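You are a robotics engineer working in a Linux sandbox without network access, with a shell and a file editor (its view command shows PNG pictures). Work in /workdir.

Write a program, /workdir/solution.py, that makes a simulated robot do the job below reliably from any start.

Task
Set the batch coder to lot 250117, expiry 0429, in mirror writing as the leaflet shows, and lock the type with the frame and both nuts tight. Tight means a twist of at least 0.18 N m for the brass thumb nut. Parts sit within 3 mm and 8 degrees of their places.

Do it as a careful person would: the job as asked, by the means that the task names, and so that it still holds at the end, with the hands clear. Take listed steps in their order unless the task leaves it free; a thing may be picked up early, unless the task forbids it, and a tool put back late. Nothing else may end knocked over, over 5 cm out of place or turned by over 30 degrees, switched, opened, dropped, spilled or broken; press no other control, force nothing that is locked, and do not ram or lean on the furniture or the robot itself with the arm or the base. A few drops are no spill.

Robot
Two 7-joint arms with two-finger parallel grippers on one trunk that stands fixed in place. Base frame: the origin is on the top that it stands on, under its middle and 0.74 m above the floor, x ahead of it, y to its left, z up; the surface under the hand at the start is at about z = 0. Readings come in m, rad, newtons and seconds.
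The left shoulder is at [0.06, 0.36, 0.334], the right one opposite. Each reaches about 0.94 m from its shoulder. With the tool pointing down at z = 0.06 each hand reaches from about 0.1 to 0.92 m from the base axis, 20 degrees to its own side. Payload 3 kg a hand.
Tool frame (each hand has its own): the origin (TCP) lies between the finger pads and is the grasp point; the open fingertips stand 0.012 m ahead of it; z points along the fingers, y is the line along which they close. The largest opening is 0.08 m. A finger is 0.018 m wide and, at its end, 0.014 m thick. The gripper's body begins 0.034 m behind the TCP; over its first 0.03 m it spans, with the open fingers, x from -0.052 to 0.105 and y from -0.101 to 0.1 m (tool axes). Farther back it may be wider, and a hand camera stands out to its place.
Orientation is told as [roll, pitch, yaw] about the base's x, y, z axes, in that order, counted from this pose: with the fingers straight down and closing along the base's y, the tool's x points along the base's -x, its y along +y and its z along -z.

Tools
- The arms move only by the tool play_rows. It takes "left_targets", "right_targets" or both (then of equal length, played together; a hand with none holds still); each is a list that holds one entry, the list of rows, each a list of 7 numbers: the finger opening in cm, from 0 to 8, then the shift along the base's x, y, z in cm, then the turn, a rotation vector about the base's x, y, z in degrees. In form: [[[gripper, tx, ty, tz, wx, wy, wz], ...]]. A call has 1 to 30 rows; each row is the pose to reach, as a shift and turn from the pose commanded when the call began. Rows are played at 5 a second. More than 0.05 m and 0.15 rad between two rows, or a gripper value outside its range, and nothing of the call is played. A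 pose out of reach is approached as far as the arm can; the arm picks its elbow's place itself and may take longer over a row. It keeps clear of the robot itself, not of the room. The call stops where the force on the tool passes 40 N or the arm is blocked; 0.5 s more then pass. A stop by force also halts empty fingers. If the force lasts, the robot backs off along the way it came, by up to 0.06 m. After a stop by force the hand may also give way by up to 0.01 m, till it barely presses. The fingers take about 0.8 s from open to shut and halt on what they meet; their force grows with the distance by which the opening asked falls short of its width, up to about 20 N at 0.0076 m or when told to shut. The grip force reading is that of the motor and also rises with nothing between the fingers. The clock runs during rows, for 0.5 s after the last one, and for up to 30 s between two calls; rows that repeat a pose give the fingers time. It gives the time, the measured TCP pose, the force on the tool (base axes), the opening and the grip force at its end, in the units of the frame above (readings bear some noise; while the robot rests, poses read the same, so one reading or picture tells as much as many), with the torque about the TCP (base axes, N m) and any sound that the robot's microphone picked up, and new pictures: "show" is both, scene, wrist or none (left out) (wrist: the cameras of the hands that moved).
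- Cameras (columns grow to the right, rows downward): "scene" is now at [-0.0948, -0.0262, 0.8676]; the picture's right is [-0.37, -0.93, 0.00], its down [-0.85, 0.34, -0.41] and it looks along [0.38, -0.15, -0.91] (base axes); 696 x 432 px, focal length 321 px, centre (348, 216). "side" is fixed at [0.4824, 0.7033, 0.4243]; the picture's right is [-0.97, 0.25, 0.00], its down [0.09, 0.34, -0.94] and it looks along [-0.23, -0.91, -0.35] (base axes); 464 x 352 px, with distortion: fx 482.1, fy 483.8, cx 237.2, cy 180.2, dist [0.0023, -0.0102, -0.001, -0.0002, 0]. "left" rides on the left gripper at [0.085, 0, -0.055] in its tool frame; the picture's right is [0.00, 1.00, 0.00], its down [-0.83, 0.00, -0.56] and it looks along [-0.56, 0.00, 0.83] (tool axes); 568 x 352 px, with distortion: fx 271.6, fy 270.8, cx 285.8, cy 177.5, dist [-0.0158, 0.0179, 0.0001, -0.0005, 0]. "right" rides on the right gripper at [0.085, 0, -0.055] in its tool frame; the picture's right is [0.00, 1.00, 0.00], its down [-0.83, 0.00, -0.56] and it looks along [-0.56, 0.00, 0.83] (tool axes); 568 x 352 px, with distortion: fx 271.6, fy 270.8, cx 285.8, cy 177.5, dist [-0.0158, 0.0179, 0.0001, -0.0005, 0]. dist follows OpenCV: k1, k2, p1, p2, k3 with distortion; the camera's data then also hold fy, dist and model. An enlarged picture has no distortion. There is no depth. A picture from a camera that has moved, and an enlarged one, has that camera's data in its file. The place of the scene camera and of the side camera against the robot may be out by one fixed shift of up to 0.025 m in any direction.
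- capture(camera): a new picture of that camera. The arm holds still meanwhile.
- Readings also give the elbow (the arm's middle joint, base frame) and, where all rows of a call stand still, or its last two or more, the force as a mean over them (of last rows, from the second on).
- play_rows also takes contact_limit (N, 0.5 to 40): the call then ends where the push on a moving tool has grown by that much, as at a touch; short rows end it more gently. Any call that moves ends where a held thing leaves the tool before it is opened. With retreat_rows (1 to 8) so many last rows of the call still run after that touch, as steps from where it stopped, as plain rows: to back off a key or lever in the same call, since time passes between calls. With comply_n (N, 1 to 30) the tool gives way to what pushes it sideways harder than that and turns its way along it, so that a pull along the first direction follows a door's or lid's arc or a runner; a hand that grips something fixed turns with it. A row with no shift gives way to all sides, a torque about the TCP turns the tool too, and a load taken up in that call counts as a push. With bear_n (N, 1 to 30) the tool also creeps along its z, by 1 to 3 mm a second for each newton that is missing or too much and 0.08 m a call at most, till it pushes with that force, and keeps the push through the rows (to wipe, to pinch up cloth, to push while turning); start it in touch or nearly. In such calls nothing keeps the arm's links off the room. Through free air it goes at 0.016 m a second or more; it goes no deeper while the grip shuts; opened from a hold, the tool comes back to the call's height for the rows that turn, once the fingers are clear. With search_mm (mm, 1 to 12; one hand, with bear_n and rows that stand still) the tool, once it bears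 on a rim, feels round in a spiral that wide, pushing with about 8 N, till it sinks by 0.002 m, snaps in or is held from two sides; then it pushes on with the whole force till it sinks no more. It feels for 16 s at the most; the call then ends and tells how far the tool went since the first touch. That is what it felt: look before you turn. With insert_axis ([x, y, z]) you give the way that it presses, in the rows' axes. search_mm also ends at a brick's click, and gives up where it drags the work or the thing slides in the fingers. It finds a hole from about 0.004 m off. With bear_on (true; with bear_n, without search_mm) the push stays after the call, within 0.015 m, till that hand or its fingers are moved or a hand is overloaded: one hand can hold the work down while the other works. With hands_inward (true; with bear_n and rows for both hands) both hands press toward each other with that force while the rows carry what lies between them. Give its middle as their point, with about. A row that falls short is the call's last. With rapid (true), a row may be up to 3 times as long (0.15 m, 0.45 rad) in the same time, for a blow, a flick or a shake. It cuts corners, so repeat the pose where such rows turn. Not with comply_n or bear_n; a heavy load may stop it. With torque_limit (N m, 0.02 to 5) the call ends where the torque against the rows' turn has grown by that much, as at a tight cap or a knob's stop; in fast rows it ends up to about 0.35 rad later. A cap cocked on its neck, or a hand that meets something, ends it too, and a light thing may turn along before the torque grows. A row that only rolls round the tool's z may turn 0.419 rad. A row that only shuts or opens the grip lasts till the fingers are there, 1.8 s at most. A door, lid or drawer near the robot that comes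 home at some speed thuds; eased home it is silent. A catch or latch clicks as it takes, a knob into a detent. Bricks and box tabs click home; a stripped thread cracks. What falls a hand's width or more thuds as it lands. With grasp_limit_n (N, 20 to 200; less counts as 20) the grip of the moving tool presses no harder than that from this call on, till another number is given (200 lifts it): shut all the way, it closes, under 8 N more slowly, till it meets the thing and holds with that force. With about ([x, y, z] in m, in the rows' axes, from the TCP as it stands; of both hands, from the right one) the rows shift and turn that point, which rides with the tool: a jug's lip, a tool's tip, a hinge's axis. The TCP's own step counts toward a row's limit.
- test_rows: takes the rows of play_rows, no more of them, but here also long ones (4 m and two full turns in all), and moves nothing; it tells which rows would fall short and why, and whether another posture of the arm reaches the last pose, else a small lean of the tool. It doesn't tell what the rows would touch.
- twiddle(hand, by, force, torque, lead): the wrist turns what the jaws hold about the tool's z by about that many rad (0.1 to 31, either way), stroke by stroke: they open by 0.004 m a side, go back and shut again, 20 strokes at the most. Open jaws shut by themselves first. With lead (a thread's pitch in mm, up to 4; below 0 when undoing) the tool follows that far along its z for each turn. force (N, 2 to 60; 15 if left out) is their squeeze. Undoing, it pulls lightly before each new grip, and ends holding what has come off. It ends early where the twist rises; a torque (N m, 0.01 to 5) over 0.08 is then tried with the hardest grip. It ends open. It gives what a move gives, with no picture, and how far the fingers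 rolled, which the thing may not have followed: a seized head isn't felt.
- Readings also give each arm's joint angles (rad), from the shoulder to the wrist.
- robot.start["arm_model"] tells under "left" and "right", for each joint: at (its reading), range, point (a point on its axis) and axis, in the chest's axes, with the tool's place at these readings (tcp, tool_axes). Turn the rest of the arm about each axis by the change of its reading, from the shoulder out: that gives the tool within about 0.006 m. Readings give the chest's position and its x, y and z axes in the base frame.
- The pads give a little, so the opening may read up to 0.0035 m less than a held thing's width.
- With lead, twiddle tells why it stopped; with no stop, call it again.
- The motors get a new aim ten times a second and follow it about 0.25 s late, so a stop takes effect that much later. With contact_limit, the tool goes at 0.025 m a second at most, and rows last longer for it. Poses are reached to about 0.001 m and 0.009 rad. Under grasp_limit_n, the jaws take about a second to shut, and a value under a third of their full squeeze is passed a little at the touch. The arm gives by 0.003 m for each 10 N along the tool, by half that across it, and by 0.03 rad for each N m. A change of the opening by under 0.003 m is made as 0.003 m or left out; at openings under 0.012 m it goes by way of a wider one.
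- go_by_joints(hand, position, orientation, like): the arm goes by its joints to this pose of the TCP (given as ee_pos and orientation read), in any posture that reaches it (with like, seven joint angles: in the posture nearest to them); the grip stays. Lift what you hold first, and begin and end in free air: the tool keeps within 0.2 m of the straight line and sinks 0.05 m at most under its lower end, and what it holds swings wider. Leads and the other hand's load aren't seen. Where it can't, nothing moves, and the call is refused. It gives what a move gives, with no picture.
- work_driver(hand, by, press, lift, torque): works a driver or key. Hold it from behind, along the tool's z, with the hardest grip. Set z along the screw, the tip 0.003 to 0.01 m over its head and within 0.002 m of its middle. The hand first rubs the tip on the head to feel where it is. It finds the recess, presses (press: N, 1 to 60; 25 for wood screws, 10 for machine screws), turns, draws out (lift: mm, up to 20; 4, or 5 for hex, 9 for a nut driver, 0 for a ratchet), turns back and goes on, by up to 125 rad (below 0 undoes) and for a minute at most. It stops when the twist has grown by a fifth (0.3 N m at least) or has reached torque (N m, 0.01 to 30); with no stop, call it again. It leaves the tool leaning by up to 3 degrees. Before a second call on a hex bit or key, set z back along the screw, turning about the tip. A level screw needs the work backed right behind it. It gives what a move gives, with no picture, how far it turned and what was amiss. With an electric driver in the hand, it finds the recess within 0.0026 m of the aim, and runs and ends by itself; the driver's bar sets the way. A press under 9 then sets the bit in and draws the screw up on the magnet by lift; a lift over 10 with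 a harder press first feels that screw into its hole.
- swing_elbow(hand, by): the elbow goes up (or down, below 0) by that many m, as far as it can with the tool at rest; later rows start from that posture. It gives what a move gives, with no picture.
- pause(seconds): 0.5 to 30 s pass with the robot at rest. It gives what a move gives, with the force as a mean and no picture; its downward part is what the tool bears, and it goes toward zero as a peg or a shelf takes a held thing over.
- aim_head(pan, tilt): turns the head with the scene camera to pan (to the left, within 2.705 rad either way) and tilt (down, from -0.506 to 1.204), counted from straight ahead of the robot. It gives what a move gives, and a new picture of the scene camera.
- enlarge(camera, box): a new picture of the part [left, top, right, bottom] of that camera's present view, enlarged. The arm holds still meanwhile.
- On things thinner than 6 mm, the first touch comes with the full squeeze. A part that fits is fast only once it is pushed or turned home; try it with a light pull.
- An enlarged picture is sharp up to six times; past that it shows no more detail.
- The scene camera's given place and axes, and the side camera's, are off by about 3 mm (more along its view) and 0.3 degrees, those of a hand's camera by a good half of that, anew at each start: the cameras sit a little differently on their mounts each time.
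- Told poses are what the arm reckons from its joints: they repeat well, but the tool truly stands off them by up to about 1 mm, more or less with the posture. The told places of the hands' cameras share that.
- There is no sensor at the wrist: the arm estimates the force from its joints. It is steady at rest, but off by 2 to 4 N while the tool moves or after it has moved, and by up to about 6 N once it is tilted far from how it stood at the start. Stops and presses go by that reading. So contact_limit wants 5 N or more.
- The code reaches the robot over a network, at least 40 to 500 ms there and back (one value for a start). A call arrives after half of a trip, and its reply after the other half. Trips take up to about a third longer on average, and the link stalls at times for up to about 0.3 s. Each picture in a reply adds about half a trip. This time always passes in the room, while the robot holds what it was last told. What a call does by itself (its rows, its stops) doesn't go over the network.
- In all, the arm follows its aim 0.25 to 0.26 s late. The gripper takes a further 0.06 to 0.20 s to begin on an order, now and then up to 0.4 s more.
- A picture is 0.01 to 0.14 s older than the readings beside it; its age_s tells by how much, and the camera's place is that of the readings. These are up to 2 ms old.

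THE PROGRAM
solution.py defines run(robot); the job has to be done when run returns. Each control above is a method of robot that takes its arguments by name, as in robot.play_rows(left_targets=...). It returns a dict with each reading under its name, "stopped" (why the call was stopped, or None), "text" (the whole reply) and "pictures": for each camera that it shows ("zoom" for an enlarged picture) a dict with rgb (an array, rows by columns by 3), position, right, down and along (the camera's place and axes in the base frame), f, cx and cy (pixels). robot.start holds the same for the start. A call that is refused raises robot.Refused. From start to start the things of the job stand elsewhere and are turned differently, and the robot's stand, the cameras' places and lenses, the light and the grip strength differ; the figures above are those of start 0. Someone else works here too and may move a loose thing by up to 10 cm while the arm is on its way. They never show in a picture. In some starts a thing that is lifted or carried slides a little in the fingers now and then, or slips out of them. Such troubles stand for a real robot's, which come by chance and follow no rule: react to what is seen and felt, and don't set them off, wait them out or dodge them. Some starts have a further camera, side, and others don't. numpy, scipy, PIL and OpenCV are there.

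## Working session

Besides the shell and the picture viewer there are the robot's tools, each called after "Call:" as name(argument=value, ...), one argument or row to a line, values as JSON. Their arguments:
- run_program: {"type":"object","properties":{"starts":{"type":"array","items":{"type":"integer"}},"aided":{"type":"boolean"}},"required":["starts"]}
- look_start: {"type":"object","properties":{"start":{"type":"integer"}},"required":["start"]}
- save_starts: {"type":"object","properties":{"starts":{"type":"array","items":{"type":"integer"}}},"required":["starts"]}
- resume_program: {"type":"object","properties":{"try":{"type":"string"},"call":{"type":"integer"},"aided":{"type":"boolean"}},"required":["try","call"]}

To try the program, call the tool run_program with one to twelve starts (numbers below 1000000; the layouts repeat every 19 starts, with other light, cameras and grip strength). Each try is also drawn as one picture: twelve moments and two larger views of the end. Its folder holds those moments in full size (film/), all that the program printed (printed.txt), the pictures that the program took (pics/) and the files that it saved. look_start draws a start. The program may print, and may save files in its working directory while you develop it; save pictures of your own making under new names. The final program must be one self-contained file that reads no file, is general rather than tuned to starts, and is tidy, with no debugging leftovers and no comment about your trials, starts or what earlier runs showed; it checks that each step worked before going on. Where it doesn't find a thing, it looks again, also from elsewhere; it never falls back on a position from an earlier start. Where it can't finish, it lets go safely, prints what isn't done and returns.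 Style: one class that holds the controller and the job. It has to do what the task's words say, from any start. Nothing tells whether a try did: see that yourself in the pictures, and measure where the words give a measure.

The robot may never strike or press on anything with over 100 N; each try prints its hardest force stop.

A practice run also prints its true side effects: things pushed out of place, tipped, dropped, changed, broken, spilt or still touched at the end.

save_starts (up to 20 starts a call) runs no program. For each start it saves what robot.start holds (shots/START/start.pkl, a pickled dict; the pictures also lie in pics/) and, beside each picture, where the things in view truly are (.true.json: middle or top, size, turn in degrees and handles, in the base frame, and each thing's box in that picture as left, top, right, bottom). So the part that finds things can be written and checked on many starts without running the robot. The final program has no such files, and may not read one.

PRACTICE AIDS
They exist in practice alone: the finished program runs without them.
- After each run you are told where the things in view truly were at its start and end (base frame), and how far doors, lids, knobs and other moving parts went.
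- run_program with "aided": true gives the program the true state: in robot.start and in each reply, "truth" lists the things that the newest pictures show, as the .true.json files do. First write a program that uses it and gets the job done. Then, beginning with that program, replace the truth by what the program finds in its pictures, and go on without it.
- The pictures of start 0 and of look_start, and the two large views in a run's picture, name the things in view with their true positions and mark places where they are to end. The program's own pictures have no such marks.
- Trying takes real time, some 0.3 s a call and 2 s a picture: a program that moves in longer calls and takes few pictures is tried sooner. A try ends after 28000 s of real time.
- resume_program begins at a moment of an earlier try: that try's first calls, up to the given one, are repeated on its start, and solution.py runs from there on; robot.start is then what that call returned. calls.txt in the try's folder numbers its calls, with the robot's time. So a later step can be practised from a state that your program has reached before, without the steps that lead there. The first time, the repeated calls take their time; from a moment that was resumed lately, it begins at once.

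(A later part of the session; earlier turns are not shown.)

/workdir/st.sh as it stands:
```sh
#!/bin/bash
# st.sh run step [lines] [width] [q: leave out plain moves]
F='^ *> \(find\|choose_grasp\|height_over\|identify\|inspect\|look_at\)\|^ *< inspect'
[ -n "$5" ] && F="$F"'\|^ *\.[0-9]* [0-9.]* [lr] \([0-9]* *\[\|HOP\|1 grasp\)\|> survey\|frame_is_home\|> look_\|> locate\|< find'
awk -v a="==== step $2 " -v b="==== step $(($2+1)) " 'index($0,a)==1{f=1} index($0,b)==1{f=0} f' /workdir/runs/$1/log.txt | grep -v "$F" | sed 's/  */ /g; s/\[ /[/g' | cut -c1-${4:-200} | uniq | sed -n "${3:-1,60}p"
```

Call:
run_program(
  starts=[33,26],
)

```text
start 33: the program ran to its end; ended at 2575 s after 1891 calls; force stops 0; side effects: none; picture: runs/047_start33/film.png
truly, at the start (base frame, m): blue type holder middle [0.32, -0.02, 0.029], turned -90.0 degrees; figure zero type middle [0.429, 0.201, 0.021], turned 47.0 degrees; figure zero type middle [0.484, 0.147, 0.021], turned 131.0 degrees; figure one type middle [0.345, 0.149, 0.021], turned -85.0 degrees; figure one type middle [0.206, 0.298, 0.021], turned 27.0 degrees; figure two type middle [0.28, 0.222, 0.021], turned 77.0 degrees; figure two type middle [0.283, 0.293, 0.021], turned 147.0 degrees; figure four type middle [0.483, -0.168, 0.021], turned -113.0 degrees; figure five type middle [0.418, -0.306, 0.021], turned 99.0 degrees; figure seven type middle [0.274, -0.295, 0.021], turned 87.0 degrees; figure nine type middle [0.246, -0.136, 0.021], turned 115.0 degrees; locking frame middle [0.435, -0.02, 0.019], turned -90.0 degrees; brass thumb nut middle [0.396, 0.15, 0.014], turned -90.0 degrees; brass thumb nut middle [0.407, -0.141, 0.014], turned -170.0 degrees; coder leaflet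 middle [0.625, -0.02, 0.133], turned -90.0 degrees; figure three type middle [0.345, -0.189, 0.021], turned -88.0 degrees
truly, at the end (base frame, m): blue type holder middle [0.32, -0.02, 0.029], turned -91.0 degrees; figure zero type middle [0.441, -0.277, 0.021], turned -92.0 degrees; figure zero type middle [0.47, -0.23, 0.015], turned 130.0 degrees; figure one type middle [0.336, -0.012, 0.037], turned -91.0 degrees; figure one type middle [0.336, 0.005, 0.037], turned -91.0 degrees; figure two type middle [0.303, -0.011, 0.037], turned -91.0 degrees; figure two type middle [0.335, -0.063, 0.037], turned -91.0 degrees; figure four type middle [0.303, -0.028, 0.037], turned -91.0 degrees; figure five type middle [0.335, -0.046, 0.037], turned -91.0 degrees; figure seven type middle [0.337, 0.022, 0.038], turned -91.0 degrees; figure nine type middle [0.304, 0.006, 0.037], turned -91.0 degrees; locking frame middle [0.469, 0.265, 0.011], turned 90.0 degrees; brass thumb nut middle [0.396, 0.15, 0.014], turned -90.0 degrees; brass thumb nut middle [0.429, -0.199, 0.014], turned -168.0 degrees; coder work board middle [0.35, -0.02, 0.008], turned -90.0 degrees; coder leaflet middle [0.625, -0.02, 0.133], turned -90.0 degrees
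Trouble with type 2, a 5: X dropped
Trouble with type 4, a 1: X dropped
Trouble with type 6, a 7: X dropped
Trouble with type 8, a 4: X dropped
Trouble with type 9, a 2: X dropped
Trouble with type 9, a 2: none is to be seen that can be brought into a good hold
Trouble with type 10, a 9: X dropped
Trouble with type 10, a 9: it slipped out of the fingers
Trouble with the frame: the holder is not where it was
Trouble with the frame: none is to be seen that can be brought into a good hold
Trouble with the frame: none is to be seen that can be brought into a good hold
failed the frame
The coder is set and locked.

start 26: the program ran to its end; ended at 1930 s after 1016 calls; force stops 1, the hardest at 40 N; side effects: none; picture: runs/047_start26/film.png
truly, at the start (base frame, m): blue type holder middle [0.31, 0.072, 0.029], turned -90.0 degrees; figure zero type middle [0.418, 0.312, 0.021], turned -148.0 degrees; figure zero type middle [0.384, 0.265, 0.021], turned -161.0 degrees; figure one type middle [0.476, 0.08, 0.021], turned 161.0 degrees; figure one type middle [0.223, 0.156, 0.021], turned 107.0 degrees; figure two type middle [0.211, 0.325, 0.021], turned 110.0 degrees; figure two type middle [0.202, 0.242, 0.021], turned -62.0 degrees; figure four type middle [0.395, -0.13, 0.021], turned -161.0 degrees; figure five type middle [0.477, -0.178, 0.021], turned 8.0 degrees; figure seven type middle [0.205, -0.247, 0.021], turned -80.0 degrees; figure nine type middle [0.203, -0.001, 0.021], turned 110.0 degrees; locking frame middle [0.425, 0.073, 0.019], turned -90.0 degrees; brass thumb nut middle [0.443, 0.244, 0.014], turned 158.0 degrees; brass thumb nut middle [0.421, -0.052, 0.014], turned -103.0 degrees; coder leaflet middle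 [0.616, 0.079, 0.133], turned -89.0 degrees; figure three type middle [0.336, -0.097, 0.021], turned -88.0 degrees
truly, at the end (base frame, m): blue type holder middle [0.307, 0.074, 0.029], turned -90.0 degrees; figure zero type middle [0.43, 0.314, 0.021], turned -120.0 degrees; figure zero type middle [0.432, -0.152, 0.021], turned -120.0 degrees; figure one type middle [0.323, 0.099, 0.037], turned -89.0 degrees; figure one type middle [0.323, 0.082, 0.037], turned -91.0 degrees; figure two type middle [0.211, 0.325, 0.021], turned 110.0 degrees; figure two type middle [0.323, 0.031, 0.037], turned -90.0 degrees; figure four type middle [0.292, 0.064, 0.039], turned -91.0 degrees; figure five type middle [0.449, 0.371, 0.021], turned 120.0 degrees; figure seven type middle [0.323, 0.116, 0.037], turned -90.0 degrees; figure nine type middle [0.203, -0.001, 0.021], turned 110.0 degrees; locking frame middle [0.425, 0.072, 0.019], turned -90.0 degrees; brass thumb nut middle [0.443, 0.244, 0.014], turned 158.0 degrees; brass thumb nut middle [0.421, -0.053, 0.014], turned -103.0 degrees; coder work board middle [0.34, 0.072, 0.008], turned -90.0 degrees; figure three type middle [0.336, -0.097, 0.021], turned -88.0 degrees
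Trouble with type 2, a 5: X dropped
Trouble with type 4, a 1: X dropped
Trouble with type 6, a 7: X dropped
Trouble with type 8, a 4: X dropped
Trouble with type 8, a 4: it slipped out of the fingers
Trouble with type 8, a 4: it slipped out of the fingers
Trouble with type 8, a 4: it slipped out of the fingers
Trouble with type 8, a 4: it slipped out of the fingers
Trouble with type 8, a 4: it slipped out of the fingers
failed type 8, a 4
The coder is set and locked.
```

```bash
cd /workdir; for s in 7 9; do ./st.sh 047_start26 $s 1,200 150 q | grep -v "choose_grasp\|held\|  *fit \|release" | head -60; done
```

```text
==== step 7 type 6, a 7 after call 335 cpu 31 00:05:30
 .refused go_by_joints it found no way there; nothing moved
 < identify <upright 7 [205.1 -246.6 20.3] y-80 z-105 l0 g8.00788 s1.65>
> pick <upright 7 [205.1 -246.6 20.3] y-80 z-105 l0 g8.00788 s1.65> <fit left H[205.1 -246.6 36.8] y-101.8 p0.0 o37 c5.6>
 .refused go_by_joints it found no way there; nothing moved
 .352 558.0 l 8 contac=9 [205.6 -247.4 36.1] [-0.2 -0.1 -101.8] F [0.2, 1.9, -0.3] Tz 0.09 w 37.2 0.1 q3 0.6 q7 -1 
< pick True
> put_down [P[326.3 113.6 24.2] y-90.0 l0.0] False
 .357 567.9 l 4 contac=7 [427.8 311.6 37.1] [-0.1 -0.1 -60. ] F [-0.3, 0.4, -0.1] Tz 0.0 w 19.2 30.7 q3 0.2 q7 -31 
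 < identify <upright 7 [427.5 312.6 20. ] y-40 z-50 l0 g8.00788 s1.65>
> pick <upright 7 [427.5 312.6 20. ] y-40 z-50 l0 g8.00788 s1.65> <fit left H[427.6 312.5 36.5] y-40.0 p0.0 o34 c0.9>
 .367 581.2 l 8 contac=9 [427.1 311.9 35.3] [-0.1 -0.1 -40.2] F [0.1, 1.7, 0.0] Tz 0.03 w 34.2 0.0 q3 0.3 q7 -8 
< pick True
X drop top P[320.9 74.3 60. ] y-89.8 l0.2
> recover
 < identify <upright 7 [317.8 87. 44.6] y-91 z53 l1 g32 s1.40>
 < identify <upright 7 [316.6 67.1 44.5] y-90 z-40 l2 g32 s1.52>
 < identify <on its wide side None [320.1 57.3 38.4] y-177 z-91 l90 g32 s1.25>
> pick <on its wide side None [320.1 57.3 38.4] y-177 z-91 l90 g32 s1.25> <tilt left H[320.8 46.1 47.5] y-79.7 p46.0 o41 c1.7>
 .420 658.0 l 7 contac=9 [321.1 45.1 47.7] [0.3 46.1 -79.5] F [0.8, 0.0, 1.5] Tz 0.0 w 41.6 0.0 q3 -0.0 q7 -11 
< pick True
> put_down [P[326. 114.5 24. ] y-89.6 l0.0] True
 .425 667.5 l 5 contac=7 [425.2 318.8 34.4] [-0.1 -33.1 -59.7] F [-0.5, 3.2, 2.8] Tz 0.14 w 16.4 31.5 q3 -0.3 q7 -159 
 < identify <on its wide side None [435.2 299.9 14.1] y-166 z121 l90 g8.00488 s0.98>
 < identify <on its wide side None [286.4 89.1 38.9] y0 z82 l90 g32 s1.36>
 < identify <on its wide side None [433.7 312.1 14.3] y-82 z123 l91 g8.00488 s1.07>
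 < identify <on its wide side 7 [287.4 88.6 39.1] y85 z82 l92 g32 s1.53>
> pick <on its wide side 7 [287.4 88.6 39.1] y85 z82 l92 g32 s1.53> <move right H[287.4 88.6 45.3] y-8.0 p0.0 o37 c6.3>
 .463 734.4 r 8 contac=9 [287.9 89.5 46.7] [0.1 0. -8. ] F [-2.1, -1.2, 0.5] Tz -0.08 w 37.4 0.1 q3 -0.3 q7 58 
< pick True
> put_down [P[326. 114.5 24. ] y-89.6 l0.0] False
 .468 742.9 r 4 contac=7 [432.2 -181.5 22.5] [-0.1 -0.1 -29.8] F [-2.3, -1.0, 0.5] Tz 0.0 w 25.4 31.1 q3 -0.3 q7 28 
 < identify <on its wide side None [431.4 -182.3 14.2] y-31 z60 l90 g8.00488 s1.36>
> pick <on its wide side 7 [431.4 -182.3 14.2] y-31 z60 l90 g8.00488 s1.36> <tilt right H[436.9 -172.9 23.7] y59.8 p40.0 o27 c2.4>
 .481 763.8 r 8 contac=9 [436.6 -172.3 25. ] [-0.1 40. 59.8] F [-2.0, -1.4, -0.9] Tz 0.07 w 27.4 0.1 q3 0.1 q7 -9 
< pick True
> put_down [P[326. 114.5 24. ] y-89.6 l0.0] True
 .486 773.2 r 5 contac=7 [431.9 -188.2 35.9] [0.1 -32.7 90. ] F [-1.5, 0.5, -0.2] Tz -0.42 w 16.0 31.3 q3 0.0 q7 -153 
 < identify <upright 7 [432.2 -186.5 19.7] y-90 z-102 l1 g8.00488 s1.63>
> pick <upright 7 [432.2 -186.5 19.7] y-90 z-102 l1 g8.00488 s1.63> <fit right H[432.1 -186.5 36.2] y90.4 p0.0 o34 c0.5>
 .499 798.6 r 8 contac=9 [431.8 -186.2 37.5] [0.1 0.2 90.2] F [-3.2, -1.0, 0.3] Tz -0.14 w 33.2 0.0 q3 0.3 q7 -43 
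< pick True
.506 807.8 r 3 contac=9 [322.3 113.4 66.7] [-0.1 0. 90.8] F [-1.7, -2.0, -0.2] Tz -0.03 w 16.2 31.0 q3 0.5 q7 -8 
.509 824.1 r 3 bear_n=8 search=3 [322.8 114.7 53.2] [0.7 0. 91.8] F [-3.0, -1.5, 0.9] Tz 0.07 w 16.2 31.1 q3 0.5 q7 -9 row 3 (right hand): it sank and
< height_over -0.62
read 512 7 0.87 
==== step 9 type 8, a 4 after call 535 cpu 59 00:14:09
 < identify <upright 4 [394.9 -131.5 19.5] y-161 z14 l0 g8.00488 s1.61>
> pick <upright 4 [394.9 -131.5 19.5] y-161 z14 l0 g8.00488 s1.61> <fit right H[395. -131.5 36. ] y19.1 p0.0 o34 c0.2>
 .548 890.5 r 8 contac=9 [394.6 -130.3 37.8] [-0.1 0.1 19.3] F [-1.1, -1.0, 0.7] Tz -0.1 w 35.2 0.0 q3 0.0 q7 17 
< pick True
X drop seat25 P[291.6 63. 48.9] y-89.5 l0.2
> recover
 < identify <upright 4 [290.4 63.3 36.3] y-90 z48 l6 g24 s1.53>
 < identify <upright None [297. 58.4 45. ] y-179 z165 l2 g32 s1.11>
> pick <upright None [297. 58.4 45. ] y-179 z165 l2 g32 s1.11> <move right H[296.6 58.5 64.7] y91.1 p0.0 o27 c8.3>
 .595 971.0 r 8 contac=9 [296.7 59.1 66.2] [0.1 0. 91.4] F [-1.8, -1.3, -0.8] Tz 0.03 w 25.6 0.0 q3 0.1 q7 -26 
< pick False
 < identify <upright 4 [285.6 62.9 44.7] y-89 z76 l1 g32 s1.28>
> pick <upright 4 [285.6 62.9 44.7] y-89 z76 l1 g32 s1.28> <fit right H[285.7 63. 61.2] y90.6 p0.0 o27 c2.3>
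 .606 990.0 r 7 contac=9 [285.5 64.1 62.3] [0. -0.3 90.5] F [-2.2, -1.0, -0.9] Tz -0.05 w 27.0 0.1 q3 0.1 q7 -24 
< pick False
 < identify <upright 4 [291.6 62.8 35.9] y-90 z138 l1 g24 s1.44>
> pick <upright 4 [291.6 62.8 35.9] y-90 z138 l1 g24 s1.44> <move right H[280. 64.6 58.1] y158.3 p54.0 o30 c32.4>
 .617 1017.6 r 7 contac=9 [280.5 66. 59. ] [0.1 53.9 158.3] F [-0.4, -1.0, 2.1] Tz 0.01 w 30.0 0.1 q3 0.0 q7 -25 
< pick False
 < identify <upright 4 [291.6 63.1 35.8] y-90 z32 l4 g24 s1.47>
> pick <upright 4 [291.6 63.1 35.8] y-90 z32 l4 g24 s1.47> <move right H[291.7 61.1 60.4] y78.4 p-24.0 o31 c34.5>
 .631 1061.2 r 7 contac=9 [291.8 62.1 61.9] [-0.1 -24. 78.6] F [-2.1, -0.2, 0.0] Tz -0.23 w 30.0 0.0 q3 0.1 q7 -124 
< pick False
 < identify <upright 4 [292.5 63.6 36.1] y-89 z136 l0 g24 s1.51>
> pick <upright 4 [292.5 63.6 36.1] y-89 z136 l0 g24 s1.51> <move right H[299.2 64.9 59.1] y23.3 p30.0 o28 c36.2>
 .642 1105.6 r 8 contac=9 [298.7 65.7 61.7] [-0.1 29.8 23.1] F [-1.8, -2.0, 0.3] Tz -0.11 w 28.0 0.1 q3 -0.3 q7 12 
< pick False
 < identify <on its head None [291.2 63.2 36.7] y91 z-83 l177 g24 s1.09>
> pick <on its head None [291.2 63.2 36.7] y91 z-83 l177 g24 s1.09> <tilt right H[302.8 65.6 57.1] y22.8 p58.0 o31 c27.8>
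 .654 1153.0 r 8 contac=9 [302.4 66.7 58.5] [-0.1 58.2 22.6] F [-0.6, -3.2, -1.6] Tz -0.16 w 31.0 0.1 q3 -0.3 q7 9 
< pick False
 < identify <upright None [296.9 58.1 45. ] y-180 z-160 l3 g32 s1.06>
> pick <upright None [296.9 58.1 45. ] y-180 z-160 l3 g32 s1.06> <move right H[296.4 57.9 65. ] y-179.9 p0.0 o35 c8.6>
 .665 1183.8 r 8 contac=9 [295.7 59.1 66.4] [0.2 0. 180. ] F [-1.0, -1.5, 0.3] Tz -0.16 w 35.0 0.1 q3 -0.0 q7 -120 
< pick False
 < identify <on its wide side None [431. 310.3 15.4] y157 z120 l89 g8.01027 s0.98>
 < identify <on its wide side None [437.1 296.3 14.4] y15 z123 l90 g8.01027 s1.23>
> pick <on its wide side None [431. 310.3 15.4] y157 z120 l89 g8.01027 s0.98> <tilt left H[426.2 320.5 23.5] y108.9 p46.0 o41 c2.9>
 .685 1218.8 l 7 contac=9 [426. 319.4 23.1] [-0.2 46.1 108.7] F [-0.9, 1.8, -0.5] Tz 0.36 w 40.8 0.0 q3 -0.1 q7 10 
< pick True
> put_down [P[291.8 63.8 24. ] y-89.0 l0.0] True
 .refused go_by_joints it found no way there; nothing moved
 .693 1236.0 l 5 contac=7 [455. 361.5 37.1] [0.2 -33.3 -60.1] F [0.3, 2.1, 0.1] Tz 0.17 w 16.6 31.0 q3 0.3 q7 -157 row 5 (left hand): the force on the
 < identify <on its wide side None [457.6 357. 14.8] y176 z-61 l90 g8.01027 s1.05>
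> pick <on its wide side None [457.6 357. 14.8] y176 z-61 l90 g8.01027 s1.05> <move left H[461. 350.9 21.3] y-60.9 p0.0 o34 c5.5>
 .703 1250.8 l 7 contac=9 [460.9 350.5 20.3] [0. 0.1 -60.8] F [0.2, 1.9, 0.0] Tz 0.26 w 33.6 0.0 q3 0.0 q7 -57 
< pick True
> put_down [P[291.8 63.8 24. ] y-89.0 l0.0] False
 .708 1259.3 l 4 contac=7 [425. 305.2 20.9] [0. 0. -120.2] F [-0.2, 0.8, -1.2] Tz 0.13 w 21.2 30.7 q3 0.0 q7 -101 
 < identify <upright 0 [430. 313.4 20. ] y60 z177 l0 g8.01027 s1.56>
 < identify <upright 5 [448.5 371.1 20.4] y120 z123 l0 g8.01027 s1.66>
 < identify <upright 4 [290.6 64.1 36.5] y-90 z-20 l0 g24 s1.55>
 < identify <upright 4 [292.3 65. 36.3] y-88 z-79 l3 g24 s1.30>
> pick <upright 4 [292.3 65. 36.3] y-88 z-79 l3 g24 s1.30> <move left H[298.3 65.4 59.6] y-156.3 p-20.0 o31 c36.6>
 .765 1371.2 l 7 contac=9 [298.9 64.2 61.4] [0.2 -20.1 -156.4] F [-1.4, 2.6, 6.1] Tz 0.21 w 30.4 0.2 q3 0.0 q7 -147 
< pick False
 < identify <on its narrow side None [285.9 56.7 43. ] y1 z-89 l95 g32 s1.12>
> pick <on its narrow side None [285.9 56.7 43. ] y1 z-89 l95 g32 s1.12> <move left H[285.9 56.7 49. ] y169.9 p0.0 o41 c7.5>
 .776 1410.6 l 7 contac=9 [285.7 55.7 48.3] [0.1 0. 169.9] F [-0.5, 1.5, 0.1] Tz 0.14 w 41.0 0.1 q3 -0.0 q7 -139 
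```

```bash
cd /workdir; for s in 7 9 10 11; do ./st.sh 047_start33 $s 1,300 130 q | grep  "====\|> pick\|X \|comb\|Runt\|pick False" | head -40; done
```

```text
==== step 7 type 6, a 7 after call 328 cpu 39 00:03:09
> pick <upright 7 [273.7 -295.1 19.7] y87 z81 l1 g8.00505 s1.61> <fit left H[273.7 -295. 36.2] y98.5 p0.0 o36 c5.0>
> pick <upright 7 [439.1 205.5 19.8] y-43 z-56 l0 g8.00505 s1.64> <fit left H[439.2 205.4 36.3] y-43.4 p0.0 o34 c0.0>
X drop top P[333.5 -40.8 60. ] y-91.0 l0.5
> pick <on its wide side 7 [381.5 -9.9 13.5] y-120 z-115 l92 g8.00347 s1.51> <move left H[383.5 -10.3 23.3] y166.4 p-20.0 o41 c8.7
> pick <on its wide side 7 [440.7 202.8 13.5] y62 z60 l92 g8.00347 s1.53> <tilt left H[444.8 213.2 23.5] y82.4 p46.0 o47 c2.8>
> pick <upright 7 [438.3 209.9 19.5] y90 z94 l1 g8.00347 s1.61> <fit left H[438.3 210. 36. ] y78.7 p0.0 o36 c1.5>
==== step 9 type 8, a 4 after call 475 cpu 53 00:09:42
> pick <upright 4 [483.1 -167.2 20.1] y-113 z159 l0 g8.00347 s1.60> <move right H[483. -167.2 36.6] y-22.7 p0.0 o25 c5.5>
> pick <upright 4 [471. -154.4 19.8] y-60 z114 l1 g8.00347 s1.56> <fit right H[470.9 -154.2 36.3] y130.7 p0.0 o36 c1.4>
X drop seat25 P[303.2 -28.1 48.8] y-90.8 l0.2
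> pick <on its wide side None [298.4 -33.8 38.3] y112 z-91 l90 g32 s1.12> <move right H[292.4 -33.7 45.3] y168.2 p0.0 o43 c9.4>
> pick <on its narrow side 4 [403. -137.5 18.4] y-59 z-149 l99 g8.00611 s1.45> <move right H[397.1 -141.1 23.3] y-170.7 p0.0 o40 c
> pick <on its narrow side 4 [476. -157.3 18.3] y-118 z152 l98 g8.00611 s1.54> <tilt right H[465.7 -152.8 35.2] y163.3 p46.0 o33 c
> pick <upright 4 [467.5 -145.1 19.8] y151 z-11 l1 g8.00611 s1.62> <fit right H[467.6 -145.1 36.3] y-29.2 p0.0 o34 c0.0>
==== step 10 type 9, a 2 after call 622 cpu 76 00:15:03
> pick <upright 2 [280. 222.6 20.2] y77 z-102 l0 g8.00611 s1.65> <fit right H[280. 222.5 36.7] y-103.3 p0.0 o34 c1.8>
X drop top P[303.3 -47.6 60.9] y-90.8 l0.2
> comb
> pick <on its wide side None [308.1 -50.9 38.5] y-107 z10 l90 g32 s1.21> <move right H[296.8 -52.9 45.3] y32.0 p0.0 o39 c23.6>
> pick <on its wide side 2 [407.8 -143. 14.2] y11 z-88 l90 g8.00797 s1.50> <tilt right H[408.2 -153.9 25.5] y-87.7 p40.0 o27 c4.8>
> pick <upright 2 [410.4 -143.7 19.8] y-90 z88 l1 g8.00797 s1.63> <fit right H[410.4 -143.5 36.3] y90.4 p0.0 o34 c0.0>
==== step 11 type 10, a 9 after call 849 cpu 112 00:21:17
> pick <upright 9 [245.6 -136. 19.6] y115 z106 l1 g8.00797 s1.59> <fit left H[245.5 -135.8 36.1] y114.9 p0.0 o34 c0.7>
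X drop top P[332.6 6.4 60.4] y-90.6 l0.2
> pick <on its wide side None [438.4 -176.2 14.2] y-40 z-33 l89 g8.00588 s1.43> <move right H[438.4 -176.2 21.3] y57.1 p0.0 o37 c6
> pick <on its narrow side None [340.3 13.8 42.6] y175 z85 l97 g32 s1.04> <move right H[340.1 11.4 62.2] y85.5 p0.0 o18 c13.0>
< pick False
> pick <on its narrow side None [340.2 13.4 42.6] y175 z85 l98 g32 s1.06> <move right H[339.6 7. 62.2] y85.0 p0.0 o18 c13.5>
< pick False
> pick <on its narrow side None [340.1 13.4 42.6] y175 z85 l98 g32 s1.09> <tilt right H[339.2 25. 58.7] y107.4 p54.0 o40 c8.6>
 ! RuntimeError('it slipped out of the fingers')
> pick <on its wide side None [391.2 28.9 19.6] y147 z-123 l90 g8.00403 s1.14> <move right H[391.2 28.9 33.4] y146.7 p0.0 o30 c9.9
> pick <on its wide side 9 [454.5 -159.5 13.8] y-30 z149 l92 g8.00403 s1.53> <tilt right H[444.9 -154.6 23.7] y160.3 p40.0 o34 c4.
> pick <upright 9 [466.7 -159.6 19.7] y61 z72 l0 g8.00403 s1.63> <fit left H[466.7 -159.6 36.2] y49.9 p0.0 o36 c2.8>
```

```bash
cd /workdir; ./st.sh 047_start33 10 1,400 150 | grep -A75 "> comb" | grep -v "survey\|look_over\|locate\|find" | cut -c1-120 | awk '/grasp_=50|identify|pick|put_down|comb|contac/' | head -40; grep -n "X drop top" -A1 runs/047_start33/log.txt | cut -c1-80
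```

```text
> comb
 .724 993.2 r 5 contac=9 [317.8 -21.3 65.1] [-0.3 0. 89.6] F [-1.3, -2.9, 3.4] Tz 0.25 w 79.8 0.1 q3 0.2 q7 -27 
 .725 994.7 r 1 grasp_=50 [317.8 -21.4 65.2] [-0.3 0. 89.5] F [-1.4, -2.9, 3.3] Tz 0.24 w 0.0 24.8 q3 0.2 q7 -27 
 .728 998.0 r 5 contac=9 [317.8 -50.7 65.2] [-0.1 -0.1 89.3] F [-0.7, 0.0, 3.0] Tz 0.14 w 79.6 0.0 q3 0.2 q7 -31 
 .729 999.6 r 1 grasp_=50 [317.7 -50.9 65.8] [-0.1 -0.1 89.3] F [-1.9, 0.1, 3.4] Tz 0.12 w 0.0 24.4 q3 0.2 q7 -31 
 .732 1003.1 r 5 contac=9 [318. 9.2 65.3] [-0.3 0.1 89.3] F [-0.3, -1.1, 1.5] Tz 0.11 w 80.0 0.1 q3 0.2 q7 -24 
 .733 1004.8 r 1 grasp_=50 [318. 9.2 65.3] [-0.3 0.1 89.3] F [-0.3, -1.0, 1.8] Tz 0.13 w 0.0 22.6 q3 0.2 q7 -24 
 .736 1008.7 r 5 contac=9 [317.2 -80.5 65.5] [-0.1 0. 89.3] F [-0.7, -1.7, 1.6] Tz 0.21 w 80.0 0.1 q3 0.2 q7 -33 
 .737 1010.4 r 1 grasp_=50 [317.2 -80.6 65.5] [-0.1 0. 89.3] F [-0.7, -1.7, 1.6] Tz 0.22 w 0.0 25.0 q3 0.2 q7 -33 
 .740 1014.2 r 5 contac=9 [318.4 39.2 65.3] [0. -0.1 89.6] F [-1.7, -0.4, 2.0] Tz 0.11 w 80.0 0.0 q3 0.3 q7 -21 
 .741 1015.7 r 1 grasp_=50 [318.4 39.1 65.3] [0. -0.1 89.6] F [-1.6, -0.6, 1.9] Tz 0.11 w 0.0 24.9 q3 0.3 q7 -21 
 .744 1019.2 r 5 contac=9 [317.5 -35.7 65.3] [-0.1 0.2 89.3] F [-2.3, -1.0, 2.0] Tz 0.1 w 80.0 0.0 q3 0.3 q7 -27 
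 .745 1020.8 r 1 grasp_=50 [317.5 -35.9 65.3] [-0.1 0.2 89.2] F [-2.3, -1.0, 1.9] Tz 0.11 w 0.0 23.9 q3 0.3 q7 -27 
 .748 1024.2 r 5 contac=9 [318.2 -5.8 64.8] [0.4 0. 89.2] F [-1.5, -2.4, 2.6] Tz -0.03 w 80.0 0.1 q3 0.3 q7 -26 
 .749 1025.7 r 1 grasp_=50 [318.3 -5.8 64.8] [0.4 0. 89.2] F [-1.5, -2.4, 2.9] Tz -0.03 w 0.0 24.7 q3 0.3 q7 -26 
 .752 1029.2 r 5 contac=9 [317.9 -65.9 65.1] [0. -0.2 89.2] F [-0.3, -0.3, 2.8] Tz 0.04 w 79.8 0.1 q3 0.3 q7 -32 
 .753 1030.8 r 1 grasp_=50 [317.9 -66. 65.1] [0. -0.2 89.2] F [-0.2, -0.3, 2.8] Tz 0.04 w 0.0 25.5 q3 0.3 q7 -32 
 .756 1034.5 r 5 contac=9 [318.4 23.7 65.7] [-0.1 0. 89.2] F [-1.5, -1.6, 1.9] Tz 0.19 w 79.8 0.0 q3 0.3 q7 -22 
 .757 1036.2 r 1 grasp_=50 [318.3 23.7 65.3] [-0.1 0. 89.2] F [-1.9, -1.4, 1.9] Tz 0.16 w 0.0 24.3 q3 0.3 q7 -22 
 .758 1037.7 r 1 grasp_=50 [318.4 23.7 65.3] [-0.1 0. 89.2] F [-1.9, -1.3, 1.8] Tz 0.17 w 4.0 0.0 q3 0.3 q7 -22 
 < identify <on its wide side None [306.8 -51.9 38.8] y-93 z10 l90 g32 s1.30>
 < identify <NUT upright None [394.8 149.8 13.5] y0 z126 l1 g8.00797 s1.28>
 < identify <upright 9 [246.8 -135.7 20. ] y115 z74 l0 g8.00797 s1.66>
 < identify <upright 8 [285.7 -234.7 20.3] y-94 z94 l0 g8.00797 s1.67>
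 < identify <upright 3 [345.5 -188.9 20.4] y-88 z176 l1 g8.00797 s1.56>
 < identify <on its wide side None [437.3 -178.5 14.5] y66 z147 l90 g8.00797 s0.96>
 < identify <NUT upright None [430.2 -199.1 13.2] y0 z164 l2 g8.00797 s1.26>
 < identify <upright 0 [440.9 -277.7 20.2] y-92 z-164 l0 g8.00797 s1.67>
 < identify <on its wide side None [308.1 -50.9 38.5] y-107 z10 l90 g32 s1.21>
> pick <on its wide side None [308.1 -50.9 38.5] y-107 z10 l90 g32 s1.21> <move right H[296.8 -52.9 45.3] y32.0 p0.0 o39
 .804 1110.6 r 7 contac=9 [296.4 -53.3 46.6] [0. -0.2 31.9] F [-0.4, -3.1, 0.3] Tz 0.23 w 39.5 0.0 q3 -0.1 q7 17 
 .805 1111.9 r 1 grasp_=50 [295.9 -53.2 46.7] [0. -0.2 32. ] F [-2.5, -2.0, 0.1] Tz 0.05 w 22.1 32.2 q3 -0.1 q7 16 
< pick True
> put_down [P[302.2 -11.8 24. ] y-90.6 l0.0] False
 .809 1119.3 r 4 contac=7 [404.5 -130.6 23. ] [-0.1 0. -60. ] F [-1.6, 0.6, 1.9] Tz 0.04 w 22.1 31.7 q3 -0.2 q7 75 
 .810 1120.4 r 1 grasp_=50 [404.4 -130.7 22.8] [-0.1 0. -60. ] F [-1.4, 0.5, 1.9] Tz 0.03 w 34.0 0.1 q3 -0.2 q7 75 
 < identify <on its wide side 2 [407.8 -143. 14.2] y11 z-88 l90 g8.00797 s1.50>
457:X drop top P[333.5 -40.8  60. ] y-91.0 l0.5
458-.359 479.8 l 1 grasp_=50 [335.2 -40.5  88.5] [  0.2  -0.2 -90.9] F [0.5, -0.
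--
823:X drop top P[303.3 -47.6  60.9] y-90.8 l0.2
824-.638 891.2 r 1 grasp_=50 [302.8 -47.8  90.8] [-0.1  0.1 89.3] F [-0.5, 0.6, 
--
1042:X drop top P[332.6   6.4  60.4] y-90.6 l0.2
1043-.865 1214.3 l 1 grasp_=50 [333.4   5.9  88.8] [ -0.2   0.  -90.7] F [1.2, -
```

```bash
cd /workdir; grep -n "====\|> pick\|^X \|read \|identify <upright 0" runs/047_start33/log.txt | sed 's/  */ /g' | cut -c1-125 | sed -n 1,62p
```

```text
1:==== step 1 finding the holder and the frame after call 0 cpu 0 23:48:31
52: < identify <upright 0 [484.9 145.8 20.2] y-49 z108 l0 g8.00394 s1.66>
61: < identify <upright 0 [427.8 200.6 20.1] y-133 z0 l0 g8.00394 s1.67>
80:==== step 2 type 1, a 2 after call 77 cpu 10 23:50:57
93:> pick <upright 2 [283.3 293.6 20.5] y147 z-38 l0 g8.00394 s1.64> <fit right H[283.4 293.6 37. ] y-22.2 p0.0 o36 c4.5>
117:read 103 2 0.87 
118:==== step 3 type 2, a 5 after call 103 cpu 12 23:52:22
130:> pick <upright 5 [ 418.8 -305.5 20. ] y99 z-83 l1 g8.00394 s1.64> <fit right H[ 418.8 -305.6 36.5] y-81.4 p0.0 o34 c0.6>
145:X drop seat13 P[336.8 -44.1 36.6] y-90.2 l0.1
185:> pick <upright 5 [335.8 -45.3 35.3] y-90 z51 l0 g24 s1.54> <fit left H[335.8 -45.3 51.8] y-90.0 p0.0 o34 c0.2>
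207:read 181 5 0.91 
208:==== step 4 type 3, a 0 after call 181 cpu 20 23:55:57
216: < identify <upright 0 [428.9 201.2 19.9] y47 z-139 l0 g8.00484 s1.63>
220:> pick <upright 0 [428.9 201.2 19.9] y47 z-139 l0 g8.00484 s1.63> <fit left H[428.8 201.1 36.4] y47.3 p0.0 o34 c0.0>
242:read 202 0 0.91 flip
243:==== step 5 type 4, a 1 after call 202 cpu 22 23:57:18
256:> pick <upright 1 [206. 298.7 20.6] y27 z175 l1 g8.00484 s1.65> <fit right H[205.9 298.7 37.1] y-175.0 p0.0 o37 c6.0>
279:> pick <upright 1 [ 441.1 -259.3 19.7] y-99 z72 l1 g8.00484 s1.61> <fit right H[ 441.2 -259.2 36.2] y81.2 p0.0 o34 c0.0>
286:X drop seat45 P[335.3 -10.9 68.6] y-89.8 l0.1
321:> pick <on its narrow side None [337.8 -13.3 42.1] y-39 z-129 l99 g32 s1.15> <move right H[333.5 -18.7 47. ] y73.1 p0.0 o
344:> pick <upright 1 [345.5 150. 19.7] y-85 z93 l1 g8.00505 s1.62> <fit right H[345.5 150.1 36.2] y94.9 p0.0 o34 c0.8>
366:read 302 1 0.87 
367:==== step 6 type 5, a 1 after call 302 cpu 34 00:01:58
390:> pick <upright 1 [ 442.3 -255.4 19.7] y-92 z91 l0 g8.00505 s1.59> <fit right H[ 442.3 -255.4 36.2] y88.2 p0.0 o34 c0.0>
412:read 328 1 0.87 
413:==== step 7 type 6, a 7 after call 328 cpu 39 00:03:09
427:> pick <upright 7 [ 273.7 -295.1 19.7] y87 z81 l1 g8.00505 s1.61> <fit left H[ 273.7 -295. 36.2] y98.5 p0.0 o36 c5.0>
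450:> pick <upright 7 [439.1 205.5 19.8] y-43 z-56 l0 g8.00505 s1.64> <fit left H[439.2 205.4 36.3] y-43.4 p0.0 o34 c0.0>
457:X drop top P[333.5 -40.8 60. ] y-91.0 l0.5
494:> pick <on its wide side 7 [381.5 -9.9 13.5] y-120 z-115 l92 g8.00347 s1.51> <move left H[383.5 -10.3 23.3] y166.4 p-20.0
518:> pick <on its wide side 7 [440.7 202.8 13.5] y62 z60 l92 g8.00347 s1.53> <tilt left H[444.8 213.2 23.5] y82.4 p46.0 o47 
545:> pick <upright 7 [438.3 209.9 19.5] y90 z94 l1 g8.00347 s1.61> <fit left H[438.3 210. 36. ] y78.7 p0.0 o36 c1.5>
567:read 454 7 0.92 
568:==== step 8 type 7, a 0 after call 454 cpu 51 00:08:55
576: < identify <upright 0 [483.6 147.1 19.9] y131 z-48 l0 g8.00347 s1.63>
580:> pick <upright 0 [483.6 147.1 19.9] y131 z-48 l0 g8.00347 s1.63> <fit left H[483.7 147.1 36.4] y-37.5 p0.0 o36 c1.5>
602:read 475 0 0.92 
603:==== step 9 type 8, a 4 after call 475 cpu 53 00:09:42
616:> pick <upright 4 [ 483.1 -167.2 20.1] y-113 z159 l0 g8.00347 s1.60> <move right H[ 483. -167.2 36.6] y-22.7 p0.0 o25 c5.
641:> pick <upright 4 [ 471. -154.4 19.8] y-60 z114 l1 g8.00347 s1.56> <fit right H[ 470.9 -154.2 36.3] y130.7 p0.0 o36 c1.4>
652:X drop seat25 P[303.2 -28.1 48.8] y-90.8 l0.2
685:> pick <on its wide side None [298.4 -33.8 38.3] y112 z-91 l90 g32 s1.12> <move right H[292.4 -33.7 45.3] y168.2 p0.0 o43
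704: < identify <upright 0 [ 441.1 -277.3 19.9] y-92 z87 l1 g8.00611 s1.63>
713: < identify <upright 0 [ 420.1 -142. 19.9] y120 z123 l1 g8.00611 s1.43>
728:> pick <on its narrow side 4 [ 403. -137.5 18.4] y-59 z-149 l99 g8.00611 s1.45> <move right H[ 397.1 -141.1 23.3] y-170.7
753:> pick <on its narrow side 4 [ 476. -157.3 18.3] y-118 z152 l98 g8.00611 s1.54> <tilt right H[ 465.7 -152.8 35.2] y163.3 
779:> pick <upright 4 [ 467.5 -145.1 19.8] y151 z-11 l1 g8.00611 s1.62> <fit right H[ 467.6 -145.1 36.3] y-29.2 p0.0 o34 c0.0
801:read 622 4 0.88 
802:==== step 10 type 9, a 2 after call 622 cpu 76 00:15:03
816:> pick <upright 2 [280. 222.6 20.2] y77 z-102 l0 g8.00611 s1.65> <fit right H[280. 222.5 36.7] y-103.3 p0.0 o34 c1.8>
823:X drop top P[303.3 -47.6 60.9] y-90.8 l0.2
936: < identify <upright 0 [ 440.9 -277.7 20.2] y-92 z-164 l0 g8.00797 s1.67>
950:> pick <on its wide side None [308.1 -50.9 38.5] y-107 z10 l90 g32 s1.21> <move right H[296.8 -52.9 45.3] y32.0 p0.0 o39 
973:> pick <on its wide side 2 [ 407.8 -143. 14.2] y11 z-88 l90 g8.00797 s1.50> <tilt right H[ 408.2 -153.9 25.5] y-87.7 p40.
998:> pick <upright 2 [ 410.4 -143.7 19.8] y-90 z88 l1 g8.00797 s1.63> <fit right H[ 410.4 -143.5 36.3] y90.4 p0.0 o34 c0.0>
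1020:read 849 2 0.86 
1021:==== step 11 type 10, a 9 after call 849 cpu 112 00:21:17
1035:> pick <upright 9 [ 245.6 -136. 19.6] y115 z106 l1 g8.00797 s1.59> <fit left H[ 245.5 -135.8 36.1] y114.9 p0.0 o34 c0.7>
1042:X drop top P[332.6 6.4 60.4] y-90.6 l0.2
1074:> pick <on its wide side None [ 438.4 -176.2 14.2] y-40 z-33 l89 g8.00588 s1.43> <move right H[ 438.4 -176.2 21.3] y57.1
1127:> pick <on its narrow side None [340.3 13.8 42.6] y175 z85 l97 g32 s1.04> <move right H[340.1 11.4 62.2] y85.5 p0.0 o18 
1175:> pick <on its narrow side None [340.2 13.4 42.6] y175 z85 l98 g32 s1.06> <move right H[339.6 7. 62.2] y85.0 p0.0 o18 c1
```

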